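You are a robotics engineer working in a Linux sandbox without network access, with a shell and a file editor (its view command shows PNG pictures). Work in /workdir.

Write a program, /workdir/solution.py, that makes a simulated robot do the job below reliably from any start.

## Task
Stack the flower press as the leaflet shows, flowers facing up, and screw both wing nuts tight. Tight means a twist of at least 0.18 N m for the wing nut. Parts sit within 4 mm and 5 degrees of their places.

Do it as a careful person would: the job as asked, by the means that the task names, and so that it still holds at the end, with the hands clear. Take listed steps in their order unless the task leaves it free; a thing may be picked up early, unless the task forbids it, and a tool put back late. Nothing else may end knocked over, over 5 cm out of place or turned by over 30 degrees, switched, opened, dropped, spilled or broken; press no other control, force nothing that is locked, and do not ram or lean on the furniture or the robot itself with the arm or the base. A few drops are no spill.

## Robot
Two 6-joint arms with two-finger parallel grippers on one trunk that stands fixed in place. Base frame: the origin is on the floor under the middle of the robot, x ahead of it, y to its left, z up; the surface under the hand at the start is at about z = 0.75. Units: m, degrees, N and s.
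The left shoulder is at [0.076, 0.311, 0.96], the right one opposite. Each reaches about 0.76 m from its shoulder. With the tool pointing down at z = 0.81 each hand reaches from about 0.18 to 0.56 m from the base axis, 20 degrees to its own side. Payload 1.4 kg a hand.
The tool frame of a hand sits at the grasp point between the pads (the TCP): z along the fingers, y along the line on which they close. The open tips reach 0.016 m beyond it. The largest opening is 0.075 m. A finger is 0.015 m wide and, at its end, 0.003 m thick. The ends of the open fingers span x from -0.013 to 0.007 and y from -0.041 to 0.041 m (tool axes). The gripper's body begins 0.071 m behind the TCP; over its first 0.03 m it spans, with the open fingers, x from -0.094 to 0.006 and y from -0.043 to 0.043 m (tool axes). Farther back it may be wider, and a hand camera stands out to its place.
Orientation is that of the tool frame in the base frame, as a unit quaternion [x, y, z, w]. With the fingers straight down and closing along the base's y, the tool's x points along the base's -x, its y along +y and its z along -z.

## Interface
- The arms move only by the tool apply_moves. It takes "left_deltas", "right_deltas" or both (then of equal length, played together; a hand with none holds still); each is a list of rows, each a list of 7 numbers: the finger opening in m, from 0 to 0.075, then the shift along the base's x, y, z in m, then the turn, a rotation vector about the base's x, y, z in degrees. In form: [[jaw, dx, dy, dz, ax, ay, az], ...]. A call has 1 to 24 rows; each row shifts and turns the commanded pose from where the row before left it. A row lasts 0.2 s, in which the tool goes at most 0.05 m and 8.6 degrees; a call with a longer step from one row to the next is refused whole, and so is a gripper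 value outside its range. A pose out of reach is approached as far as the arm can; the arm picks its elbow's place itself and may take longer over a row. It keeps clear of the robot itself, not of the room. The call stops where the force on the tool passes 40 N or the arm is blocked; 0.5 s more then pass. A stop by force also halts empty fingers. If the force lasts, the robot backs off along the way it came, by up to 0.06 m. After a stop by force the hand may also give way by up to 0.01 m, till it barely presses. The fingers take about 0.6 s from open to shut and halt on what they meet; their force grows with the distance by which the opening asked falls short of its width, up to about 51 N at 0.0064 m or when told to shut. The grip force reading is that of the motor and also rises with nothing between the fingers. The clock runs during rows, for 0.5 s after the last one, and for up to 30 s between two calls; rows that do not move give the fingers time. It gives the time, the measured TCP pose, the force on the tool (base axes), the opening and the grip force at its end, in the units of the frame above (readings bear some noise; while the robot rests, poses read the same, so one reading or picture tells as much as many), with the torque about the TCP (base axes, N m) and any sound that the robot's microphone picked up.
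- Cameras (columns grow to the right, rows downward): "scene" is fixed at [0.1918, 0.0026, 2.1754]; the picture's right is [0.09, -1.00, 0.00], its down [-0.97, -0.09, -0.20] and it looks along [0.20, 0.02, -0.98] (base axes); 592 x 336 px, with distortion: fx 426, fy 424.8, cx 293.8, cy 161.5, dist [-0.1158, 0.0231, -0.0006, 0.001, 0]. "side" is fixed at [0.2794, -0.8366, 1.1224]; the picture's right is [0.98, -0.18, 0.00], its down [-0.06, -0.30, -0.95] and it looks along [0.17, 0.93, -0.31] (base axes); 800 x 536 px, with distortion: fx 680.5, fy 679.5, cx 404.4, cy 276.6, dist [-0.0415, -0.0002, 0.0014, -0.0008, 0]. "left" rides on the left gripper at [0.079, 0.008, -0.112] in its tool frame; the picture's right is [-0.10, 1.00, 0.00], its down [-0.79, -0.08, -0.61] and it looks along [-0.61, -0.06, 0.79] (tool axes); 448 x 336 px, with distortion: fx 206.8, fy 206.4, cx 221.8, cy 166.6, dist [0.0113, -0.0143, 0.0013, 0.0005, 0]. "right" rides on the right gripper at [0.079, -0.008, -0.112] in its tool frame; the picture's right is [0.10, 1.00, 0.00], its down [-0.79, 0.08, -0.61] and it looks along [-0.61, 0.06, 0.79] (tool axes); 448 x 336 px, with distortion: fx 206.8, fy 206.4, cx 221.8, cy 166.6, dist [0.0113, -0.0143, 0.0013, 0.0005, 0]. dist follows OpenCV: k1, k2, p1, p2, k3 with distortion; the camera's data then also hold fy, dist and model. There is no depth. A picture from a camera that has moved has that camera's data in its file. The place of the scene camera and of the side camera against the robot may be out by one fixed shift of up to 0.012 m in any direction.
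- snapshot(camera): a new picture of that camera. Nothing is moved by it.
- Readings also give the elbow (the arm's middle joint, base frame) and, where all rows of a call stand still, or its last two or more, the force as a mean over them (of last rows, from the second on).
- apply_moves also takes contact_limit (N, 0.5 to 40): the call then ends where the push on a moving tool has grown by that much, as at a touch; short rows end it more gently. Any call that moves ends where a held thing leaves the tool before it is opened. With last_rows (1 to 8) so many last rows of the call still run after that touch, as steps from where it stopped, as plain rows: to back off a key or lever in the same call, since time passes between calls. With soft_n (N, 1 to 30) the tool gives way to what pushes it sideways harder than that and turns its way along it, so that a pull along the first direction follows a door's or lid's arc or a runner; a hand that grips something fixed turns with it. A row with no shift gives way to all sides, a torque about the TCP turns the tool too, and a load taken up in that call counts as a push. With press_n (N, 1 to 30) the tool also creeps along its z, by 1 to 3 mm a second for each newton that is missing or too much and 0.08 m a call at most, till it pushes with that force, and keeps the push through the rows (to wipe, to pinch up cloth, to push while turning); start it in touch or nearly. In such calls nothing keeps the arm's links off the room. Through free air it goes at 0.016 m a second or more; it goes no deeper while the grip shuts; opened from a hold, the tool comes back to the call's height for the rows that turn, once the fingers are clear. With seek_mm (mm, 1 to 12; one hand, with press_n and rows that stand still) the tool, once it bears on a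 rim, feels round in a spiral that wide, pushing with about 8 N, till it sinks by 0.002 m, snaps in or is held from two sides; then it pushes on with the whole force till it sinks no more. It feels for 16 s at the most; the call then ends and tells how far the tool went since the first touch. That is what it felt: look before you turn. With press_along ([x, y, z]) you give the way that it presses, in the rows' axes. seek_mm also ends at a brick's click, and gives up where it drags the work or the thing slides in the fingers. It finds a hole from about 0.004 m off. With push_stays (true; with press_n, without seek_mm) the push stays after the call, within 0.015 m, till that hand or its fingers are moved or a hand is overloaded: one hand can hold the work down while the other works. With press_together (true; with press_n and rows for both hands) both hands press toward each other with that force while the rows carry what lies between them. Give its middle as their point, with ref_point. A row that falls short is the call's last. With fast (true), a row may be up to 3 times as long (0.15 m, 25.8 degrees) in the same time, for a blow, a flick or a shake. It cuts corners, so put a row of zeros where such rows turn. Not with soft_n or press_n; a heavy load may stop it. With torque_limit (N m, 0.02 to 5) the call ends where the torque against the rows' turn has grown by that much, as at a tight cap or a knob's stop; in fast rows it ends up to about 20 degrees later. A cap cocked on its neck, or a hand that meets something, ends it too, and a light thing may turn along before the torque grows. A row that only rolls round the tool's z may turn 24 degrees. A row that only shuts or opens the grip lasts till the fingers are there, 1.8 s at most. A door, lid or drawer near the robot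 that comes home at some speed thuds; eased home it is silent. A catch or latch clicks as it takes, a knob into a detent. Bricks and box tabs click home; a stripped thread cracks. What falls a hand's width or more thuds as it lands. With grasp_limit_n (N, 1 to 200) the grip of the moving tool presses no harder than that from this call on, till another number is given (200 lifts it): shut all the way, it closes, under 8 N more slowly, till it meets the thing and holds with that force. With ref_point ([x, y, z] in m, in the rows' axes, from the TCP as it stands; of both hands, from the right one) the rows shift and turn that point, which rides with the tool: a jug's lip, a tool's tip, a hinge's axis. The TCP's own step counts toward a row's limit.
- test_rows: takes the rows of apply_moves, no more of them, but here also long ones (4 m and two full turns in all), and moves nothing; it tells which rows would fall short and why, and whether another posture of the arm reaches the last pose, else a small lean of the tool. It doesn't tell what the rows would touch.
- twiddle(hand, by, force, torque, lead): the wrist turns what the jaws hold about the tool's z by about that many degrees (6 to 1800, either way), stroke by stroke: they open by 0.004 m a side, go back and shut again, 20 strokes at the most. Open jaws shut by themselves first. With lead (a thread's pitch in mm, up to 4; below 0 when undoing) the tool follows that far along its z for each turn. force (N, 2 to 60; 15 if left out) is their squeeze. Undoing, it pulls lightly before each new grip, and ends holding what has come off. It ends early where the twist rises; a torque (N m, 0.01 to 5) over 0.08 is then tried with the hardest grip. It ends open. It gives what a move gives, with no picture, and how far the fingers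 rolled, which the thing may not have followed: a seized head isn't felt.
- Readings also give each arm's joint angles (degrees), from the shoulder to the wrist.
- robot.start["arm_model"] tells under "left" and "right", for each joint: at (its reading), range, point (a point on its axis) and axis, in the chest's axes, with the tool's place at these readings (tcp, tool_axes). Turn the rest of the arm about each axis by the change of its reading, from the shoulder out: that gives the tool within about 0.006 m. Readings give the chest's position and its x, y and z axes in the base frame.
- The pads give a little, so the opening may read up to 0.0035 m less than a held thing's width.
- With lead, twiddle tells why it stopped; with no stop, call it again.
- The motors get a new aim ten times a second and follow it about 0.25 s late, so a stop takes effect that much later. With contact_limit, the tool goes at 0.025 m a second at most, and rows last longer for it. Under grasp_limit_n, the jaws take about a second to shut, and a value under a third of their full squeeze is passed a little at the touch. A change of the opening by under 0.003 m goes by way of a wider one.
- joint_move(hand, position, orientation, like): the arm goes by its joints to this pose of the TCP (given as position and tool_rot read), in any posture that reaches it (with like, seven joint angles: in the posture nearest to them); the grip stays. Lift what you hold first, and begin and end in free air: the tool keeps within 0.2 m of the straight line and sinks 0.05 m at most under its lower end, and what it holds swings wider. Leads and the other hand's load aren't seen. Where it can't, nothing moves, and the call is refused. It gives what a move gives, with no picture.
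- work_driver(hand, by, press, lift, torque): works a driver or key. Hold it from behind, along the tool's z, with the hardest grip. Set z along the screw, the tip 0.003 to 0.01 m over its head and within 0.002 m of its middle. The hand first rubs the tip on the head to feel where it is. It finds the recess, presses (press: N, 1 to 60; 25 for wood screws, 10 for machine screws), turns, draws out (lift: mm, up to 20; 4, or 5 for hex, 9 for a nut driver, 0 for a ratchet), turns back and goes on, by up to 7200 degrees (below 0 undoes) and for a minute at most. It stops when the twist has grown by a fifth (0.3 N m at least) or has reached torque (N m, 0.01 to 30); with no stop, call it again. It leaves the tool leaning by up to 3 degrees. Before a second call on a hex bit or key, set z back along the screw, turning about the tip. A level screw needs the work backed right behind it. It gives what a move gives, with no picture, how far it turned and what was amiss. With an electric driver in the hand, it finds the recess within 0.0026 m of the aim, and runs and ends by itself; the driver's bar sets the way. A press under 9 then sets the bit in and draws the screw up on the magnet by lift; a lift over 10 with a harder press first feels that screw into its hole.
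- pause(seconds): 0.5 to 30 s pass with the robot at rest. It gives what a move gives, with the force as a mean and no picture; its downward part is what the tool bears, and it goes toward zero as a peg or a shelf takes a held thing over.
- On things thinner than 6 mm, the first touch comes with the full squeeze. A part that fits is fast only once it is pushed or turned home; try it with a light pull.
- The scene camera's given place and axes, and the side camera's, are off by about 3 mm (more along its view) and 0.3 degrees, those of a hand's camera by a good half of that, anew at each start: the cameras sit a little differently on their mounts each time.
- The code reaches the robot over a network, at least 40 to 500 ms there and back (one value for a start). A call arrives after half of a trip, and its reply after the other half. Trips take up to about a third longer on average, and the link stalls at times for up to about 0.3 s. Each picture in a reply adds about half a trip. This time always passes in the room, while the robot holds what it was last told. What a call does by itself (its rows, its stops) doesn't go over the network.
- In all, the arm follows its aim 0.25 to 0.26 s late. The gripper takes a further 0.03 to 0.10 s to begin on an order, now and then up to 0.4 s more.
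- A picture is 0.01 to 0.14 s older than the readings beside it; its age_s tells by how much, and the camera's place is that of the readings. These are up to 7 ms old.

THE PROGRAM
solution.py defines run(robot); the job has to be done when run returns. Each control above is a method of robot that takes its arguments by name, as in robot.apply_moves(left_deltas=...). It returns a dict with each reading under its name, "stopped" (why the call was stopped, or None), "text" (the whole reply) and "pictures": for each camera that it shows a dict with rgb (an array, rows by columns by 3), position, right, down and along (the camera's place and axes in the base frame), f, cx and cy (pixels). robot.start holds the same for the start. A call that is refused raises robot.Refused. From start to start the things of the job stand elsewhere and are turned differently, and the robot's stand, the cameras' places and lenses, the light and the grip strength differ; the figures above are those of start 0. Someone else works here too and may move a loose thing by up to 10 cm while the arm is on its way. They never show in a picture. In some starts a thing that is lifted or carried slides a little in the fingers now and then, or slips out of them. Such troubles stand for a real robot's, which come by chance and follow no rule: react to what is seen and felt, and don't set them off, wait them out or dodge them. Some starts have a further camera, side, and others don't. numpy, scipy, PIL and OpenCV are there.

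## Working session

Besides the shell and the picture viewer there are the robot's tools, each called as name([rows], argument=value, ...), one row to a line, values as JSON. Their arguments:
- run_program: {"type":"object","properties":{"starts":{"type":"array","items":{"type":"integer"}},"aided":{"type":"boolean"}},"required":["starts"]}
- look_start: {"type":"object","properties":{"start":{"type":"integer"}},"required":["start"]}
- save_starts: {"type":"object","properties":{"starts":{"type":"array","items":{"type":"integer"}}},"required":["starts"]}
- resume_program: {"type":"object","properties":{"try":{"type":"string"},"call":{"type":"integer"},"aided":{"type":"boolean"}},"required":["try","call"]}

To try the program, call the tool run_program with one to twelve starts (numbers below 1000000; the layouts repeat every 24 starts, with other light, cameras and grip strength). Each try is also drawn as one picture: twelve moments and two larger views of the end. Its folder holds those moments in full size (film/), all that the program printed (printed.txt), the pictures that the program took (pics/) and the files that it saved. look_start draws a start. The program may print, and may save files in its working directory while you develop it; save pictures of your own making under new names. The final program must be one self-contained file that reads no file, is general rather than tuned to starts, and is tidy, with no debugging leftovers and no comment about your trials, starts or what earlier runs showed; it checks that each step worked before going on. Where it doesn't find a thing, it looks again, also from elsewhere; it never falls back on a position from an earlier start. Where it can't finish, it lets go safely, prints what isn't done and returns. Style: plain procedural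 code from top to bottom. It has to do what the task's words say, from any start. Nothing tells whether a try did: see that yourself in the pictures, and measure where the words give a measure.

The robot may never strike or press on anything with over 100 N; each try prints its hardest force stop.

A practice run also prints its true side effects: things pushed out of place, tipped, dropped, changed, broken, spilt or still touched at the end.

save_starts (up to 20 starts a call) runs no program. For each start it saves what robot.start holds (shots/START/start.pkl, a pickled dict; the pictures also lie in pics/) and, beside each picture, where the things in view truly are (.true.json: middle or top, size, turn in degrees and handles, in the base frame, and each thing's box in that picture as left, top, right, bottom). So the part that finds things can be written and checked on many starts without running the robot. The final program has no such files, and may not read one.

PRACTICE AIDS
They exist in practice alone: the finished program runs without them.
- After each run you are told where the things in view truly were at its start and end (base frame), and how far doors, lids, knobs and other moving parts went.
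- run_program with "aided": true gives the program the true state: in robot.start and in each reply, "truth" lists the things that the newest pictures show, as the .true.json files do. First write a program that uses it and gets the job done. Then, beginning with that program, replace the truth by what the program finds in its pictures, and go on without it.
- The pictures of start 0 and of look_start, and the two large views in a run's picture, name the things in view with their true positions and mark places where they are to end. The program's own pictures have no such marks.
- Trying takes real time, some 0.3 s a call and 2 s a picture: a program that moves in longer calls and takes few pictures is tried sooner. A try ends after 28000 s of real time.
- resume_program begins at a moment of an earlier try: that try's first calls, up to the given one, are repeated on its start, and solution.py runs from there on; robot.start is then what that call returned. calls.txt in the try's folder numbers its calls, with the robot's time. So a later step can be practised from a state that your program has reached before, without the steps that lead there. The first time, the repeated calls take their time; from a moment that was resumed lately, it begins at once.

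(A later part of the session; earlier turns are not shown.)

```bash
cd /workdir && wc -l src/*.py probes/full.py probes/hooks.py && cat tools/build.sh && ls runs | tail -8
```

```text
  358 src/10_core.py
  322 src/20_vision.py
   84 src/25_table.py
   93 src/27_small.py
  105 src/30_calib.py
  198 src/40_handle.py
  115 src/45_arrange.py
  185 src/50_stack.py
  199 src/60_fasten.py
  134 src/65_screw.py
   74 src/80_run.py
   35 src/95_dev.py
   30 probes/full.py
   38 probes/hooks.py
 1970 total
#!/bin/bash
# build.sh probe [python line]: dev build with hooks; build.sh final: plain
cd /workdir
if [ "$1" = final ]; then cat src/[0-8]*.py > solution.py; else cat src/[0-8]*.py src/95_dev.py probes/hooks.py $1 > solution.py; echo "$2" >> solution.py; fi
python3 -m py_compile solution.py; wc -l solution.py
023_start2
023_start7
024_start1
024_start2
024_start3
024_start4
024_start5
024_start6
```

```bash
cd /workdir && cat src/10_core.py
```

```text
"""Stack the flower press, put on the washers and tighten the wing nuts.

Lengths are in metres and angles in degrees, unless a name says otherwise. A pose is a
4 x 4 matrix. The pose of a part is that of the middle of its top face, x along its length.
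"""
import itertools

import cv2
import numpy as np
from scipy import ndimage
from scipy.spatial.transform import Rotation

SIDE = {'left': 1, 'right': -1}
PARTNER = {'left': 'right', 'right': 'left'}
TABLE = 0.75
REST_TOP, WASHER_LEVEL, BASE_TOP = TABLE + 0.012, TABLE + 0.014, TABLE + 0.015
BOLT_X = 0.085
BOLT_HEIGHT = 0.040
THREAD_PITCH = 0.001
GRIP_X = -0.078
HOLE_RADIUS = 0.004
RINGS = {'washer': (0.01, 0.0033, 0.002), 'nut': (0.007, 0.003, 0.008)}
WING = [(0.0055, -0.003), (0.0045, 0.001), (0.013, 0.009), (0.0165, 0.004)]
WIDTHS = {'plate': (0.05, 0.061), 'bolt': (0.0015, 0.009), 'washer': (0.015, 0.022), 'nut': (0.009, 0.016)}
BLOTTERS = ('pink', 'yellow', 'blue')
LEAFLET_ORDER = ('spacer', 'pink', 'spacer', 'yellow', 'spacer', 'blue', 'spacer', 'board')
SIZE = {'base': (0.22, 0.08, 0.015), 'board': (0.22, 0.058, 0.012), 'spacer': (0.2, 0.056, 0.003),
        **{colour: (0.2, 0.056, 0.002) for colour in BLOTTERS}}

UPPER_ARM, FOREARM, ELBOW_STRAIGHT = 0.264, 0.25224, np.radians(13.76)
WRIST_TO_TCP = np.array([0.044, 0.0, 0.1663])
OPEN, TIP = 0.075, 0.016
# Centre and radius of balls round the hand's camera, the gripper's body and the wrist.
HAND_BALLS = np.array([(0.079, 0, -0.112, 0.025), (-0.085, 0.04, -0.085, 0.02), (-0.085, -0.04, -0.085, 0.02),
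                       (0, 0.04, -0.085, 0.02), (0, -0.04, -0.085, 0.02), (-0.044, 0, -0.24, 0.08)])
FINGER_BALLS = np.array([(x, y * side, z, 0.006) for side in (1, -1)
                         for x, y, z in ((0, 0.02, 0.012), (-0.02, 0.022, -0.008), (-0.04, 0.022, -0.028))])
# Azimuth toward the arm's own side, radius and pitch of the views that cover the table.
SWEEP = ((-42, 0.42, 0), (-30, 0.64, 25), (-5, 0.4, 0), (0, 0.63, 25), (-50, 0.27, -10), (30, 0.45, 0))

state = {}


class Trouble(Exception):
    """A step did not work out."""


# ---------------------------------------------------------------- geometry

def shift(x=0.0, y=0.0, z=0.0):
    pose = np.eye(4)
    pose[:3, 3] = x, y, z
    return pose


def spin(axis, radians):
    pose = np.eye(4)
    i, j = (axis + 1) % 3, (axis + 2) % 3
    pose[i, i] = pose[j, j] = np.cos(radians)
    pose[j, i] = np.sin(radians)
    pose[i, j] = -pose[j, i]
    return pose


def turn(degrees):
    return spin(2, np.radians(degrees))


def twist(motion):
    """The pose for a shift and a rotation vector in radians."""
    pose = shift(*motion[:3])
    pose[:3, :3] = Rotation.from_rotvec(motion[3:]).as_matrix()
    return pose


def untwist(pose):
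    return np.r_[pose[:3, 3], Rotation.from_matrix(pose[:3, :3]).as_rotvec()]


def adjoint(pose):
    rotation = pose[:3, :3]
    return np.block([[rotation, np.cross(pose[:3, 3], rotation, axisb=0, axisc=0)], [np.zeros((3, 3)), rotation]])


def spread(mm, degrees):
    """Standard deviations for a twist."""
    return np.r_[np.ones(3) * mm / 1000, np.radians(np.ones(3) * degrees)]


def inverse(pose):
    return np.linalg.inv(pose)


def apply(pose, points):
    return np.asarray(points) @ pose[:3, :3].T + pose[:3, 3]


def wrap(degrees, period=360):
    return (degrees + period / 2) % period - period / 2


def yaw_of(pose):
    return np.degrees(np.arctan2(-pose[0, 1], pose[1, 1]))


def level(pose, z):
    return shift(*pose[:2, 3], z) @ turn(yaw_of(pose))


def distance(a, b):
    """The horizontal distance between two poses."""
    return np.linalg.norm(a[:2, 3] - b[:2, 3])


def hang(heading, pitch=0.0, roll=0.0):
    """The tool pointing down, its camera behind; pitch leans the fingers ahead, roll to the left."""
    return turn(heading) @ spin(0, np.radians(roll)) @ spin(1, np.radians(180 - pitch))


def corners(part, margin=0.0):
    length, width, thickness = SIZE[part['kind']]
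    x, y = length / 2 + margin, width / 2 + margin
    top = [(x, y), (-x, y), (-x, -y), (x, -y)]
    return apply(part['at'], [(*point, z) for z in (0, -thickness) for point in top])


def depth_inside(part, points):
    """How far points lie inside the footprint of a part; below 0 outside."""
    local = apply(inverse(level(part['at'], 0)), points)[..., :2]
    beyond = np.abs(local) - np.array(SIZE[part['kind']][:2]) / 2
    return -np.linalg.norm(np.maximum(beyond, 0), axis=-1) - np.minimum(beyond.max(-1), 0)


def face_points(part, fraction=(1.0, 1.0), count=(21, 7)):
    x, y = (np.linspace(-0.5, 0.5, n) * f * s for n, f, s in zip(count, fraction, SIZE[part['kind']]))
    return apply(part['at'], [(i, j, 0) for i in x for j in y])


# ---------------------------------------------------------------- the arms' kinematics

def shoulder(hand):
    return np.array([0.06, 0.3 * SIDE[hand], 0.96])


def forward(hand, joints):
    azimuth, lift, elbow, wrist, sway, roll = joints
    return (shift(*shoulder(hand)) @ spin(2, azimuth) @ shift(x=0.02) @ spin(1, lift) @ shift(z=UPPER_ARM)
            @ spin(1, elbow - ELBOW_STRAIGHT) @ shift(z=FOREARM) @ spin(1, wrist + ELBOW_STRAIGHT)
            @ shift(z=0.074) @ spin(0, -sway) @ spin(2, -roll) @ shift(*WRIST_TO_TCP))


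def backward(hand, pose):
    """Joint angles in radians for a pose, or an array of poses; out of reach the elbow comes out straight."""
    x, y, z = np.moveaxis(pose[..., :3, 3] - pose[..., :3, :3] @ WRIST_TO_TCP - shoulder(hand), -1, 0)
    azimuth = np.arctan2(y, x)
    cos, sin = np.cos(azimuth)[..., None], np.sin(azimuth)[..., None]
    ahead, left = cos * pose[..., 0, :] + sin * pose[..., 1, :], cos * pose[..., 1, :] - sin * pose[..., 0, :]
    slope = np.arctan2(ahead[..., 2], pose[..., 2, 2]) % (2 * np.pi)
    out, up = np.hypot(x, y) - 0.02 - 0.074 * np.sin(slope), z - 0.074 * np.cos(slope)
    bend = np.arccos(np.clip((out ** 2 + up ** 2 - UPPER_ARM ** 2 - FOREARM ** 2) / (2 * UPPER_ARM * FOREARM), -1, 1))
    lift = np.arctan2(out, up) - np.arctan2(FOREARM * np.sin(bend), UPPER_ARM + FOREARM * np.cos(bend))
    elbow = bend + ELBOW_STRAIGHT
    return np.stack([azimuth, lift, elbow, slope - lift - elbow, np.arcsin(left[..., 2]),
                     -np.arctan2(left[..., 0], left[..., 1])], -1)


# An arm's errors: joint offsets, sag of four joints, a shift of the tool, a twist of the camera
# on its mount, and the pixels by which bright faces bloom in its pictures.
ERROR_SPREAD = np.r_[np.radians([1.5, 1.5, 2, 4, 3, 3, 1, 1, 1, 1]), [0.005] * 3, spread(2.5, 0.25), 0.4]
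MIDDLE_JOINTS = np.radians([0, 10, 100, 70, 0, 0])


def joint_errors(joints, errors):
    lift, elbow, wrist, sway, roll = joints[1:]
    hand_lever = np.sin(lift + elbow + wrist)
    fore_lever = np.sin(lift + elbow - ELBOW_STRAIGHT) - 1 + 0.4 * hand_lever
    levers = [np.sin(lift) + 0.6 * fore_lever, fore_lever, hand_lever, np.sin(sway)]
    return errors[:6] + np.r_[0, errors[6:10] * levers, 0]


def arm_shift(hand, errors):
    bent = MIDDLE_JOINTS + joint_errors(MIDDLE_JOINTS, errors)
    return shift(*(forward(hand, MIDDLE_JOINTS) - forward(hand, bent))[:3, 3] + errors[10:13])


def true_pose(hand, reading, errors=None):
    errors = state['errors'][hand] if errors is None else errors
    joints = backward(hand, reading)
    bent = forward(hand, joints + joint_errors(joints, errors))
    return arm_shift(hand, errors) @ bent @ inverse(forward(hand, joints)) @ reading


def joints_for(hand, pose):
    """What the joints read when the tool truly is at this pose."""
    errors = state['errors'][hand]
    joints = backward(hand, inverse(state['shift'][hand]) @ pose)
    return joints - joint_errors(joints - joint_errors(joints, errors), errors)


def wall_gap(poses):
    return state['wall'] - (poses[..., 1, :3] @ HAND_BALLS[:, :3].T + HAND_BALLS[:, 3]).max(-1) - poses[..., 1, 3]


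def ease(hand, poses):
    """By how many degrees the joints stay inside their working range; below 0 a pose is out of reach."""
    joints = np.degrees(backward(hand, inverse(state['shift'][hand]) @ poses))
    margin = np.minimum(joints - [-100, -50, 34, -80, -78, -110], [100, 110, 160, 80, 78, 110] - joints).min(-1)
    return np.minimum(margin, 1000 * wall_gap(poses))


def azimuth_of(hand, pose):
    x, y = pose[:2, 3] - shoulder(hand)[:2]
    return np.degrees(np.arctan2(y, x))


def radius_of(hand, pose):
    return np.linalg.norm(pose[:2, 3] - shoulder(hand)[:2])


# ---------------------------------------------------------------- moving

def reading_of(hand):
    pose = shift(*state['reply'][hand + '_position'])
    pose[:3, :3] = Rotation.from_quat(state['reply'][hand + '_tool_rot']).as_matrix()
    return pose


def tool_at(hand):
    return true_pose(hand, reading_of(hand))


def aim_of(hand):
    return true_pose(hand, state['command'][hand])


def width_of(hand):
    return state['reply'][hand + '_width']


def follow(hand, poses, **options):
    """Play true tool poses, one a row. Returns why the robot stopped early, or None."""
    commands = [state['command'][hand]] + [forward(hand, joints_for(hand, pose)) for pose in poses]
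    rows = []
    for old, new in zip(commands, commands[1:]):
        step = np.r_[new[:3, 3] - old[:3, 3], np.degrees(untwist(new @ inverse(old))[3:])]
        count = int(max(np.linalg.norm(step[:3]) / 0.048, np.linalg.norm(step[3:]) / 8.4)) + 1
        rows += [[state['jaw'][hand], *(step / count).tolist()]] * count
    state['command'][hand] = commands[-1]
    for first in range(0, len(rows), 24):
        state['reply'] = state['robot'].apply_moves(**{hand + '_deltas': rows[first:first + 24]}, **options)
        if state['reply']['stopped']:
            state['command'][hand] = reading_of(hand)
            break
    return state['reply']['stopped']


def to_polar(hand, pose):
    centre = apply(pose, -WRIST_TO_TCP) - shoulder(hand)
    azimuth, heading = np.degrees(np.arctan2(centre[1], centre[0])), yaw_of(pose)
    local = turn(-heading) @ pose
    pitch, roll = np.arctan2(local[0, 2], -local[0, 0]), np.arcsin(local[2, 1])
    return np.array([azimuth, np.hypot(*centre[:2]), pose[2, 3], wrap(heading - azimuth), *np.degrees([pitch, roll])])


def from_polar(hand, polar):
    azimuth, radius, z, heading, pitch, roll = polar
    pose = hang(azimuth + heading, pitch, roll)
    pose[:3, 3] = shoulder(hand) + turn(azimuth)[:3, 0] * radius + pose[:3, :3] @ WRIST_TO_TCP
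    pose[2, 3] = z
    return pose


def eased(count):
    t = np.arange(1, count + 1) / count
    return t ** 3 * (10 - 15 * t + 6 * t * t)


def path(hand, start, goal, speed=0.2, least=3):
    """A smooth way that swings the wrist round the shoulder, so that it stays in reach."""
    a, b = to_polar(hand, start), to_polar(hand, goal)
    swing = np.linalg.norm((b - a)[3:] + [b[0] - a[0], 0, 0])
    seconds = max(np.linalg.norm((goal - start)[:3, 3]) / speed, swing / (200 * speed)) * 1.9
    return [from_polar(hand, a + (b - a) * t) for t in eased(max(least, int(np.ceil(seconds / 0.2))))]


def move(hand, *goals, speed=0.2, jaw=None, settle=0):
    if jaw is not None:
        state['jaw'][hand] = jaw
    poses = [aim_of(hand)]
    for goal in goals:
        poses += path(hand, poses[-1], goal, speed)
    stopped = follow(hand, poses[1:] + poses[-1:] * settle)
    if stopped:
        raise Trouble(f'the {hand} arm was stopped: {stopped}')


def within_reach(hand, pose, margin=0):
    """The pose, drawn in toward the shoulder as far as the elbow needs."""
    polar = to_polar(hand, pose)
    while polar[1] > 0.25 and np.degrees(joints_for(hand, from_polar(hand, polar))[2]) < 30 + margin:
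        polar[1] -= 0.002
    return from_polar(hand, polar)


def raised(hand, pose, by):
    return within_reach(hand, shift(z=by) @ pose)


def travel(hand, goal, height=0.86, speed=0.2, jaw=None, settle=2):
    """Go up, across and down."""
    stops = [raised(hand, pose, height - pose[2, 3]) for pose in (aim_of(hand), goal) if pose[2, 3] < height - 0.005]
    move(hand, *stops, goal, speed=speed, jaw=jaw, settle=settle)


def nudge(pose, goal, actual, gain=1.0):
    """Correct a pose by the way from actual to goal."""
    moved = twist(np.r_[0, 0, 0, gain * untwist(goal @ inverse(actual))[3:]]) @ pose
    moved[:3, 3] = pose[:3, 3] + gain * (goal - actual)[:3, 3]
    return moved


def steer(hand, goal, speed=0.1, gain=1.0):
    """Move the command by the way that the tool still has to go."""
    move(hand, nudge(aim_of(hand), goal, tool_at(hand), gain), speed=speed, settle=1)


def trim(hand, goal, tolerance=0.0015):
    """Work off what the soft joints leave of a move."""
    for _ in range(4):
        error = untwist(inverse(goal) @ tool_at(hand))
        if np.linalg.norm(error[:3]) < tolerance and np.linalg.norm(error[3:]) < np.radians(0.8):
            break
        steer(hand, goal, gain=0.8)


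def set_jaw(hand, opening, **options):
    state['jaw'][hand] = opening
    follow(hand, [aim_of(hand)], **options)
    return width_of(hand)


def park(hand):
    """Swing an arm out of the scene camera's view, keeping off the wall."""
    poses = [from_polar(hand, (azimuth * SIDE[hand], 0.24, 0.99, -20 * SIDE[hand], 0, 0)) for azimuth in (50, 40, 30, 20)]
    goal = next((pose for pose in poses if wall_gap(pose) > 0.015), poses[-1])
    if np.linalg.norm((goal - aim_of(hand))[:3, 3]) > 0.03:
        travel(hand, goal, settle=0)


def begin(robot):
    state.update(robot=robot, reply=robot.start, scene_twist=np.zeros(6), wall=0.5, stack=[], held=None,
                 loose={'washer': [], 'nut': []}, nuts={}, retry=0,
                 errors={hand: np.zeros(len(ERROR_SPREAD)) for hand in SIDE},
                 shift={hand: np.eye(4) for hand in SIDE}, jaw={hand: OPEN for hand in SIDE})
    state['command'] = {hand: reading_of(hand) for hand in SIDE}
    state['mount'] = {hand: inverse(reading_of(hand)) @ given_pose(robot.start['pictures'][hand]) for hand in SIDE}
```

```bash
cd /workdir && cat src/60_fasten.py src/65_screw.py src/80_run.py
```

```text
# ---------------------------------------------------------------- handling washers and wing nuts

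def nut_at(view, point, reach):
    """The wing nut that stands on the table near a point, or None."""
    nut = nut_near(brass(view), shift(*point[:2], TABLE + RINGS['nut'][2]), reach)
    return nut if nut['fit'] > 0.76 else None


def washer_at(view, point, reach):
    """The washer near the ray through a point, or None. Its size tells whether it lies on its rest or lower."""
    heights = [TABLE + 0.001, TABLE + 0.005, WASHER_LEVEL]
    if depth_inside(base_part(), point) > -0.005:
        heights = [BASE_TOP + 0.001, BASE_TOP + stack_height() + 0.001]
    rings = [ring_near(view, 'washer', shift(*on_level(view, point, z)), reach) for z in heights]
    washer = max(rings, key=lambda ring: ring['fit'])
    return washer if washer['fit'] > 0.8 else None


def rest_direction(view, washer):
    """The yaw from a washer along its rest, which is reddish."""
    red, _, blue = np.moveaxis(np.log(view['image'] + 8), -1, 0)
    inside = [(x, y, 0) for x in np.linspace(-0.015, 0.067, 12) for y in (-0.014, 0.014)]
    outside = [(x, y, 0) for x in np.linspace(-0.015, 0.067, 12) for y in (-0.024, 0.024)]
    frames = [level(washer['at'], TABLE + 0.005) @ turn(yaw) for yaw in range(0, 360, 4)]
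    inner, outer = (sample(red - blue, project(view, np.array([apply(frame, points) for frame in frames])))
                    for points in (inside, outside))
    return 4 * (np.minimum(inner, 0.6).mean(1) - 0.5 * np.minimum(outer, 0.6).mean(1)).argmax()


def small_at(hand, part, reach):
    view = take_view(hand)
    found = (nut_at if part['kind'] == 'nut' else washer_at)(view, part['at'][:3, 3], reach)
    if found and part['kind'] == 'washer':
        found['at'] = found['at'] @ turn(rest_direction(view, found) + 90)
    return found


def look_closely(part):
    """Look at a washer or wing nut with the nearer hand; None if it is not there."""
    hand = min(SIDE, key=lambda hand: radius_of(hand, part['at']))
    park(PARTNER[hand])
    pitch = 10 + 100 * max(radius_of(hand, part['at']) - 0.5, 0)
    travel(hand, viewpoint(hand, part['at'][:3, 3], 0, pitch, 0.19), height=0.88, jaw=OPEN)
    return small_at(hand, part, 0.015)


def is_new(part):
    known = [other['at'] for other in state['loose'][part['kind']]] + [bolt_tip(state['base'], side) for side in (1, -1)]
    return min(distance(part['at'], pose) for pose in known) > 0.016


def sweep(kind, count):
    """Go over the table with the hands' cameras until so many loose washers or wing nuts are known."""
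    finder = find_nuts if kind == 'nut' else find_washers
    plane = shift(0.52, 0, TABLE + RINGS['nut'][2] if kind == 'nut' else WASHER_LEVEL)
    for views, hand in itertools.product((SWEEP[:4], SWEEP[4:]), SIDE):
        for azimuth, radius, pitch in views:
            if len(state['loose'][kind]) >= count:
                return
            park(PARTNER[hand])
            point = shoulder(hand) * [1, 1, 0] + turn(azimuth * SIDE[hand])[:3, 0] * radius + [0, 0, TABLE]
            travel(hand, viewpoint(hand, point, 0, pitch, 0.27), height=0.88, jaw=OPEN)
            for part in finder(take_view(hand), plane, (0.66, 1.2)):
                part = part['fit'] > 0.8 and is_new(part) and look_closely(part)
                if part and is_new(part):
                    state['loose'][kind].append(part)


def look_for(kind, hand):
    """The loose washer or wing nut nearest to an arm, freshly seen."""
    known = state['loose'][kind]
    for _ in range(4):
        sweep(kind, 1)
        if not known:
            break
        known.sort(key=lambda part: -radius_of(hand, part['at']))
        part = look_closely(known.pop())
        if part:
            known.append(part)
            return part
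    raise Trouble(f'no loose {kind} is to be seen')


def pinch(kind, heading, pitch):
    """The tool pose, in the frame of a washer or wing nut, that has its ring between the fingertips."""
    below = 0.0045 - 0.003 * np.sin(np.radians(pitch)) if kind == 'nut' else 0.0
    return shift(z=-below) @ hang(heading, pitch) @ shift(x=0.001, z=0.004 - TIP)


def pinch_scores(hand, part, pitch, sways):
    """The grips of one pitch on a small part, and how good each is."""
    grips = np.array([pinch(part['kind'], end + sway, pitch) for end in (0, 180) for sway in sways])
    poses = part['at'] @ grips
    clear = clear_of_press(poses) & clear_of_press(poses, FINGER_BALLS)
    return grips, comfort(hand, poses, 0.02) - 0.25 * np.abs(np.tile(sways, 2)) - 1000 * ~clear


def nut_over_press(view, frame, reach):
    """The likeliest wing nut near a frame, told from the board behind it by being yellower."""
    yellow = brass(view)['image']
    pixels = project(view, face_points({'kind': 'board', 'at': state['base'] @ state['top']}, (0.9, 0.8)))
    wood = np.percentile([0.3, *sample(yellow, pixels)[seen(view, pixels)]], 60)
    return nut_near({**view, 'image': np.clip(yellow - wood - 0.1, 0, 0.3)}, frame, reach, 0.00025)


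def held_ring(view):
    """Where the held washer or wing nut is in a view of its hand; it may have slid."""
    held = state['held']
    if width_of(view['camera']) < 0.004:
        raise Trouble(f"the {held['kind']} slipped out of the fingers")
    whole, frame = {**view, 'clear': np.ones_like(view['clear'])}, view['tool'] @ held['at']
    found = nut_over_press(view, frame, 0.005) if held['kind'] == 'nut' else ring_near(whole, 'washer', frame, 0.005)
    if found['fit'] < 0.45:
        raise Trouble(f"the {held['kind']} is not seen in the fingers")
    frame[:3, 3] = found['at'][:3, 3]
    held['at'] = inverse(view['tool']) @ frame
    return frame


def pick_small(hand, part, grip):
    """Take a washer or wing nut: feel for what it lies on, look once more and shut the fingers on its ring."""
    kind, top = part['kind'], part['at'][2, 3]
    on_rest = kind == 'washer' and abs(top - WASHER_LEVEL) < 0.0005
    floor = TABLE + 0.004 if on_rest else top - (0.001 if kind == 'washer' else RINGS['nut'][2])
    clearance = apply(part['at'] @ grip, (0.004, 0, TIP))[2] - floor

    def grip_pose(lift):
        return raised(hand, part['at'] @ grip, lift)

    def look_again():
        seen_now = small_at(hand, part, 0.012)
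        if not seen_now or kind == 'nut' and abs(wrap(yaw_of(seen_now['at']) - yaw_of(part['at']), 180)) > 20:
            raise Trouble(f'the {kind} is not where it was seen')
        part['at'][:2, 3] = seen_now['at'][:2, 3]

    travel(hand, grip_pose(0.045), jaw=0.03)
    look_again()
    touch_down(hand, grip_pose(-clearance))
    move(hand, grip_pose(0.035), speed=0.1, settle=2)
    look_again()
    grasp(hand, kind, grip_pose(max(-clearance, 0)), 0.03)
    state['loose'][kind][:] = [other for other in state['loose'][kind] if other is not part]
    state['held'] = {'kind': kind, 'hand': hand, 'from': part['at'], 'grip': tool_at(hand),
                     'at': inverse(tool_at(hand)) @ part['at'] @ shift(z=0.001 * (kind == 'washer'))}
    state['held']['at'][1, 3] = 0
    rise(hand, 0.05)


def see_tip(view, side):
    """The tip of a bolt, told by the edges of the press round it."""
    tip = bolt_tip(see_base(view, level(state['base'], BASE_TOP)), side)
    tip[:3, 3] = on_level(view, tip[:3, 3], BASE_TOP + BOLT_HEIGHT)
    state['base'] = level(tip @ shift(-side * BOLT_X), BASE_TOP)
    return tip[:3, 3]


def onto_bolt(hand, side, heading):
    """Bring the held washer or wing nut down over a bolt, with the hand at this heading."""
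    held = state['held']
    thickness = RINGS[held['kind']][2]

    def gap_now():
        view = take_view(hand)
        return apply(held_ring(view), (0, 0, -thickness)) - see_tip(view, side)

    def on_tip():
        tool = turn(heading - yaw_of(held['grip'])) @ held['grip']
        tool[:3, 3] += bolt_tip(state['base'], side)[:3, 3] - apply(tool @ held['at'], (0, 0, -thickness))
        return tool

    travel(hand, shift(z=0.03) @ on_tip(), speed=0.15)
    gap_now()
    touch_down(hand, on_tip() @ shift(y=0.0055))
    move(hand, shift(z=0.02) @ on_tip(), speed=0.1, settle=1)
    find_bolt(hand, gap_now, 0.0008, 0.011, 0.003 if held['kind'] == 'washer' else 0.0013)


def put_on_washer(side):
    tip, options = bolt_tip(state['base'], side), []
    washer = look_for('washer', 'left' if tip[1, 3] > 0 else 'right')
    for hand, pitch in itertools.product(SIDE, (0, 8, 16, 24, 32)):
        grips, scores = pinch_scores(hand, washer, pitch, (0, 12, -12, 24, -24))
        headings = azimuth_of(hand, tip) + np.arange(-90, 91, 10)
        places = np.array([shift(*tip[:3, 3]) @ pinch('washer', heading, pitch) for heading in headings])
        there = comfort(hand, places, 0.03) - 0.03 * np.abs(wrap(headings - yaw_of(tip) - 90 - 90 * side))
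        options.append((scores.max() + there.max() - 0.5 * pitch, hand, grips[scores.argmax()], headings[there.argmax()]))
    score, hand, grip, heading = max(options, key=lambda option: option[0])
    if score < -100:
        raise Trouble('the washer is out of reach')
    park(PARTNER[hand])
    pick_small(hand, washer, grip)
    onto_bolt(hand, side, heading)
    let_go(hand, 0.034)
    view = take_view(hand)
    seat = shift(*see_tip(view, side)[:2], BASE_TOP + stack_height() + 0.001)
    if ring_near(view, 'washer', seat, 0.002)['fit'] < 0.4:
        raise Trouble('the washer does not lie round the bolt')


# ---------------------------------------------------------------- screwing on the wing nuts

def plan_strokes(side):
    """The hand that turns the nut on a bolt, its pitch, and the heading in the middle of its strokes."""
    tip, options = bolt_tip(state['base'], side), []
    for hand, pitch in itertools.product(SIDE, range(0, 31, 5)):
        middle = azimuth_of(hand, tip)
        poses = np.array([shift(*tip[:3, 3]) @ pinch('nut', middle + sway, pitch) for sway in range(-95, 96, 19)])
        options.append((comfort(hand, poses, 0.02).min() - 0.8 * pitch - 20 * radius_of(hand, tip), hand, pitch, middle))
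    score, hand, pitch, middle = max(options)
    if score < -100:
        raise Trouble('the bolt is out of reach')
    return hand, pitch, middle


def fetch_nut(nut, turner, pitch):
    """Move a wing nut to where the hand that is to turn it can take it at its pitch."""
    bare = bare_table(survey()[0]) & ~footprint(base_part(), 0.02)
    room = cv2.distanceTransform(bare.astype(np.uint8), cv2.DIST_L2, 3)[::5, ::5] * MAP_STEP
    spots, room = map_grid()[::5, ::5][room > 0.03] + [0, 0, RINGS['nut'][2]], room[room > 0.03]
    options = []
    for hand, lean in itertools.product(SIDE, (0, 10, 20, 30, 36, 42)):
        grips, scores = pinch_scores(hand, nut, lean, range(-90, 90, 15))
        options.append((scores.max() - 0.3 * lean - 3 * (hand != turner), hand, lean, grips[scores.argmax()]))
    score, hand, lean, grip = max(options, key=lambda option: option[0])
    if score < -100:
        hand = min(SIDE, key=lambda hand: radius_of(hand, nut['at']))
        drag(hand, nut, 0.08 * (shoulder(hand)[:2] - nut['at'][:2, 3]) / radius_of(hand, nut['at']))
        return

    def straight_out(hand, lean):
        return np.array([shift(*spot) @ pinch('nut', azimuth_of(hand, shift(*spot)), lean) for spot in spots])

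    places, again = straight_out(hand, lean), straight_out(turner, pitch)
    scores = (comfort(hand, places, 0.03) + comfort(turner, again, 0.03) + 300 * np.minimum(room, 0.05)
              - 20 * np.linalg.norm(spots - state['base'][:3, 3], axis=1)
              - 1000 * ~(clear_of_press(places) & clear_of_press(places, FINGER_BALLS) & clear_of_press(again)))
    if not len(scores) or scores.max() < -100:
        raise Trouble('there is no free place for the wing nut')
    pick_small(hand, nut, grip)
    nut['at'] = level(places[scores.argmax()] @ state['held']['at'], nut['at'][2, 3])
    put_down(hand, nut['at'])
    state['loose']['nut'].append(nut)


def stroke(side, step, torque):
    """Turn the held nut clockwise as far as the wrist goes. True if the torque ended the stroke."""
    nut, axis = state['nuts'][side], shift(*bolt_tip(state['base'], side)[:2, 3])
    start = aim_of(nut['hand'])
    angle = max(wrap(yaw_of(start) - nut['middle']) + 90, 1)
    poses = [axis @ turn(-a) @ inverse(axis) @ start for a in np.linspace(0, angle, int(angle / step) + 2)[1:]]
    stopped = follow(nut['hand'], poses, torque_limit=torque)
    nut['wings'] = yaw_of(tool_at(nut['hand']))
    nut['height'] = max(nut['height'] - THREAD_PITCH * wrap(yaw_of(start) - nut['wings'] - 90) / 360 - THREAD_PITCH / 4,
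                        BASE_TOP + stack_height() + RINGS['washer'][2] + RINGS['nut'][2])
    return stopped is not None


def release_nut(hand):
    move(hand, shift(z=0.001) @ tool_at(hand), speed=0.05)
    set_jaw(hand, 0.05)
    state['held'] = None


def take_nut(side):
    """Swing back over the nut on a bolt, take it along its wings and press on it. False if it is not there."""
    nut = state['nuts'][side]
    hand = nut['hand']

    def heading():
        return nut['middle'] + 15 + wrap(nut['wings'] - nut['middle'] - 15, 180)

    def grip_pose(heading, lift):
        place = shift(*bolt_tip(state['base'], side)[:2, 3], nut['height'] + lift)
        return place @ pinch('nut', heading, nut['pitch'])

    if distance(tool_at(hand), bolt_tip(state['base'], side)) > 0.02:
        park(PARTNER[hand])
        travel(hand, grip_pose(heading(), 0.03), jaw=0.05)
    now = nut['middle'] + wrap(yaw_of(tool_at(hand)) - nut['middle'])
    follow(hand, [grip_pose(now + (heading() - now) * t, 0.025) for t in [0, *eased(20), 1]])
    view = take_view(hand)
    found = nut_over_press(view, shift(*see_tip(view, side)[:2], nut['height']), 0.004)
    if found['fit'] < 0.55:
        return False
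    if abs(wrap(yaw_of(found['at']) - nut['wings'], 180)) > 8:
        nut['wings'] = yaw_of(found['at'])
    if state['retry'] or abs(heading() - nut['felt_at']) > 30:
        nut['felt_at'], state['jaw'][hand] = heading(), 0.034
        move(hand, grip_pose(heading(), 0.025))
        touch_down(hand, grip_pose(heading(), BASE_TOP + stack_height() + RINGS['nut'][2] - nut['height']))
    grasp(hand, 'nut', grip_pose(heading(), 0.004), 0.03)
    move(hand, shift(z=-0.012) @ aim_of(hand), speed=0.05)
    return True


def put_on_nut(side):
    """Set a wing nut on a bolt and give it its first half turn."""
    hand, pitch, middle = plan_strokes(side)
    for _ in range(5):
        nut = look_for('nut', hand)
        grips, scores = pinch_scores(hand, nut, pitch, (0, 8, -8, 16, -16))
        if scores.max() > -100:
            break
        fetch_nut(nut, hand, pitch)
    else:
        raise Trouble('the wing nut is out of reach')
    park(PARTNER[hand])
    pick_small(hand, nut, grips[scores.argmax()])
    onto_bolt(hand, side, middle + 90)
    state['nuts'][side] = {'hand': hand, 'pitch': pitch, 'middle': middle, 'felt_at': middle + 90,
                           'height': (tool_at(hand) @ state['held']['at'])[2, 3]}
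    move(hand, shift(z=-0.005) @ aim_of(hand), speed=0.05)
    stroke(side, 8, 0.15)
    release_nut(hand)


def tighten(side):
    return stroke(side, 2, 0.25)


def screw_down(side):
    """Run a wing nut down its bolt by half turns, until it is tight."""
    for _ in range(26):
        if not take_nut(side):
            put_on_nut(side)
            continue
        tight = stroke(side, 8, 0.1) and tighten(side)
        release_nut(state['nuts'][side]['hand'])
        if tight:
            return rise(state['nuts'][side]['hand'], 0.06)
    raise Trouble('the wing nut does not run down the bolt')


# ---------------------------------------------------------------- the job

def find_base():
    _, parts = survey()
    bases = [part for part in parts if part['kind'] == 'base']
    if not bases:
        raise Trouble('the base is not to be seen')
    state['base'] = level(bases[0]['at'], BASE_TOP)


def get_ready():
    find_edges(survey()[0])
    find_base()
    calibrate(*survey())
    find_base()


def free_the_blotters():
    for _ in range(4):
        scene, parts = survey()
        board = next((part for part in parts if part['kind'] == 'board'), None)
        if not board:
            raise Trouble('the board is not to be seen')
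        if sum(part['kind'] in BLOTTERS and not part['covered'] for part in parts) == 3:
            return
        bare = bare_table(scene)
        goal, _ = choose_work_place(bare | footprint(base_part(), 0.012))
        clear_board(board, bare & ~footprint({'kind': 'base', 'at': goal}, 0.02))
    raise Trouble('the blotters are not all to be seen')


def place_base():
    find_base()
    goal, cost = choose_work_place(bare_table(survey()[0]) | footprint(base_part(), 0.012))
    if work_costs(state['base'][None])[0] > cost + 3:
        carry_base(goal)


def recover():
    """Lay down what is held, and take both hands up and away."""
    held = state['held']
    for hand in SIDE:
        state['command'][hand] = reading_of(hand)
        if held and held['hand'] == hand and held['kind'] != 'base' and width_of(hand) > 0.004:
            rise(hand, 0.05)
            put_down(hand, held['from'])
        elif tool_at(hand)[2, 3] < 0.85:
            let_go(hand, min(width_of(hand) + 0.014, OPEN))
    state['held'] = None


def run(robot):
    begin(robot)
    steps = [('calibrating', get_ready), ('looking for the wing nuts', sweep, 'nut', 2),
             ('clearing the blotters', free_the_blotters), ('placing the base', place_base)]
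    for kind in LEAFLET_ORDER:
        steps += [(f'stacking the {kind}', stack_part, kind), (f'checking the {kind}', check_top)]
    steps += [('putting on a washer', put_on_washer, side) for side in (-1, 1)]
    for side in (-1, 1):
        steps += [('putting on a wing nut', put_on_nut, side), ('screwing down a wing nut', screw_down, side)]
    steps += [('tightening the first wing nut again', screw_down, -1)]
    for number, (name, step, *arguments) in enumerate(steps):
        for state['retry'] in range(7):
            try:
                step(*arguments)
                break
            except (Trouble, robot.Refused) as trouble:
                print(f'While {name}: {trouble}')
                recover()
        else:
            print('Not done:', ', '.join(name for name, *_ in steps[number:]))
            return
```

```bash
cd /workdir && cat src/95_dev.py probes/hooks.py probes/full.py
```

```text
# ---- development hooks
import pickle, sys, time
sys.path.insert(0,'/workdir/tools')
from dev import kind_of
LOG=[]; DEV={'calls':0}
def say(*a): print('[%d %.0fs]'%(DEV['calls'],state['reply']['t']),*a,flush=True,file=open('say.txt','a'))
def mm(x): return (np.asarray(x)*1000).round(1).tolist()
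def tw(x): return mm(x[:3])+np.degrees(x[3:]).round(2).tolist()
class Tap:
    def __init__(s,robot): s.r=robot; s.start=robot.start; s.Refused=robot.Refused
    def snapshot(s,camera):
        o=s.r.snapshot(camera=camera); DEV['calls']+=1; DEV['truth']=o.get('truth')
        LOG.append(dict(cam=camera,pic={k:v for k,v in o['pictures'][camera].items() if k!='rgb'},truth=o.get('truth'),call=DEV['calls'],tag=sys._getframe(2).f_code.co_name,
                        r={k:v for k,v in state['reply'].items() if k not in('pictures','text','arm_model')},errors=dict(state['errors']),scene_twist=state['scene_twist'],extra=__import__('copy').deepcopy({k:state.get(k) for k in('base','watched','held','stack','wall','near_edge','loose','top','nuts')})))
        return o
    def __getattr__(s,n):
        def f(**k):
            o=getattr(s.r,n)(**k); DEV['calls']+=1
            for l in o['text'].split('\n'):
                if any(w in l for w in('ound','heard','thud','click','crack')): say('SOUND',l[:150])
            if o['stopped']: say('STOP',o['stopped'])
            return o
        return f
def save_log(): pickle.dump(dict(log=LOG,mount=state['mount']),open('log.pkl','wb'))
def checkpoint(name):
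    move('left',aim_of('left'))
    pickle.dump(({k:v for k,v in state.items() if k not in('robot','reply')},DEV['calls']),open('ck_%s.pkl'%name,'wb')); say('checkpoint',name)
def restore(robot,path):
    s,DEV['calls']=pickle.load(open(path,'rb')); state.update(s,robot=Tap(robot),reply=robot.start)
def true_things(kind): return [t for t in DEV['truth'] or [] if kind_of(t)==kind]
def vs_truth(part):
    T=true_things(part['kind'])
    if not T: return None
    t=min(T,key=lambda t:np.linalg.norm(part['at'][:2,3]-t['centre'][:2])); z=.765 if part['kind']=='base' else t['centre'][2]+t['size'][2]/2
    return mm(part['at'][:3,3]-[*t['centre'][:2],z])+[round(float(wrap(yaw_of(part['at'])-t['yaw'],180)),1)]
def show_parts(parts): say([(p['kind'],int(p['covered'])) for p in parts])
_la=look_at
def look_at(hand,part,freedom):
    f=_la(hand,part,freedom); say('look',hand,part['kind'],f and ('%.2f'%f['fit'],tw(untwist(inverse(part['at'])@f['at'])))); return f
_hb=held_over_base
def held_over_base(hand):
    p=_hb(hand); say('own',mm(hole_gaps(state['held']['kind'],p)),'lag',mm((tool_at(hand)-aim_of(hand))[:3,3])); return p
_sf=seen_from_far_end
def seen_from_far_end(hand,kind,pose):
    p=_sf(hand,kind,pose); T=[t for t in true_things(kind) if np.linalg.norm(t['centre'][:2]-state['base'][:2,3])<.03]
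    say('   far',mm(hole_gaps(kind,p)),T and max(T,key=lambda t:t['centre'][2])['foot_top_z']); return p
_pt=plan_transfer
def plan_transfer(hand,part):
    o=_pt(hand,part); say('plan',hand,part['kind'],'r %.3f score %.1f'%(radius_of(hand,part['at']),o[0]),to_polar(hand,part['at']@o[1])[3:].round()); return o
_dr=drag
def drag(hand,part,way): say('drag',part['kind'],mm(way)); _dr(hand,part,way)
_hr=held_ring
def held_ring(view):
    r=_hr(view); DEV['ring']=r; return r
_rn=ring_near
def ring_near(view,kind,frame,reach):
    r=_rn(view,kind,frame,reach); DEV['rfit']=r['fit']; return r
_np=nut_over_press
def nut_over_press(view,frame,reach):
    r=_np(view,frame,reach); DEV['rfit']=r['fit']
    if not state['held']: say(' nut on bolt %.2f'%r['fit'],mm((r['at']-frame)[:2,3]),round(wrap(yaw_of(r['at'])-yaw_of(view['tool']),180)))
    return r
_st=see_tip
def see_tip(view,side):
    t=_st(view,side); h=state['held']
    if h and 'ring' in DEV: say(' ring-tip',mm(DEV['ring'][:3,3]-t),'fit %.2f'%DEV['rfit'],'held',mm(h['at'][:3,3]),'lag',mm((tool_at(h['hand'])-aim_of(h['hand']))[:3,3]))
    return t
_sa=small_at
def small_at(hand,part,reach):
    f=_sa(hand,part,reach); say('small',hand,part['kind'],f and ('%.2f'%f['fit'],mm(f['at'][:3,3]),round(yaw_of(f['at'])),vs_truth(f))); return f
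_ps=pick_small
def pick_small(hand,part,grip):
    say('pick',hand,to_polar(hand,part['at']@grip)[3:].round()); _ps(hand,part,grip); say('width',width_of(hand))
def truth_line(*kinds): return [(t['centre'],t['yaw'],t['tilt']) for t in DEV['truth'] or [] if kind_of(t) in kinds and (t['centre'][2]>.79 or kind_of(t)=='base')]
_stroke=stroke
def stroke(side,step,torque):
    n=state['nuts'][side]; hand=n['hand']; z0=tool_at(hand)[2,3]; o=_stroke(side,step,torque); r=state['reply']
    say('stroke',o,'z',mm([z0,tool_at(hand)[2,3],n['height']]),'yaw',round(wrap(yaw_of(tool_at(hand))-n['middle'])),'M',r[hand+'_moment'],'F',r[hand+'_wrist_force'],'w',width_of(hand),truth_line('nut','base')); return o
def tighten(side):
    n=state['nuts'][side]; hand=n['hand']; checkpoint('n%d_%d'%(side,DEV['calls']))
    move(hand,shift(z=-.02)@aim_of(hand),speed=.05,settle=2)
    for i in range(60):
        if wrap(yaw_of(tool_at(hand))-n['middle'])<-90: n['wings']=yaw_of(tool_at(hand)); return False
        axis=shift(*bolt_tip(state['base'],side)[:2,3]); follow(hand,[axis@turn(-a)@inverse(axis)@aim_of(hand) for a in(2,4,4,4)]); r=state['reply']
        if i%3==0: take_view(hand)
        say('tight',round(wrap(yaw_of(tool_at(hand))-n['middle']),1),'lag',round(wrap(yaw_of(tool_at(hand))-yaw_of(aim_of(hand))),2),'M',r[hand+'_moment'],'F',r[hand+'_wrist_force'],truth_line('nut','base') if i%3==0 else '')
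        n['wings']=yaw_of(tool_at(hand))
        if abs(r[hand+'_moment'][2])>(.45 if side<0 else 1.5): return True
def stepper(f):
    def g(*a):
        f(*a)
        DEV['n']=DEV.get('n',0)+1; checkpoint('%02d'%DEV['n'])
    return g
get_ready,free_the_blotters,place_base,check_top,put_on_washer,screw_down=map(stepper,(get_ready,free_the_blotters,place_base,check_top,put_on_washer,screw_down))
_rc=recover
def recover(): say('TROUBLE',sys.exc_info()[1]); _rc()
_td=touch_down
def touch_down(hand,touch):
    z=state['errors'][hand][12]; _td(hand,touch); say('touch',hand,'excess',mm(z-state['errors'][hand][12]),'lag',mm((tool_at(hand)-aim_of(hand))[:3,3]))
_run=run
def run(robot):
    try: _run(Tap(robot))
    finally: save_log()
```

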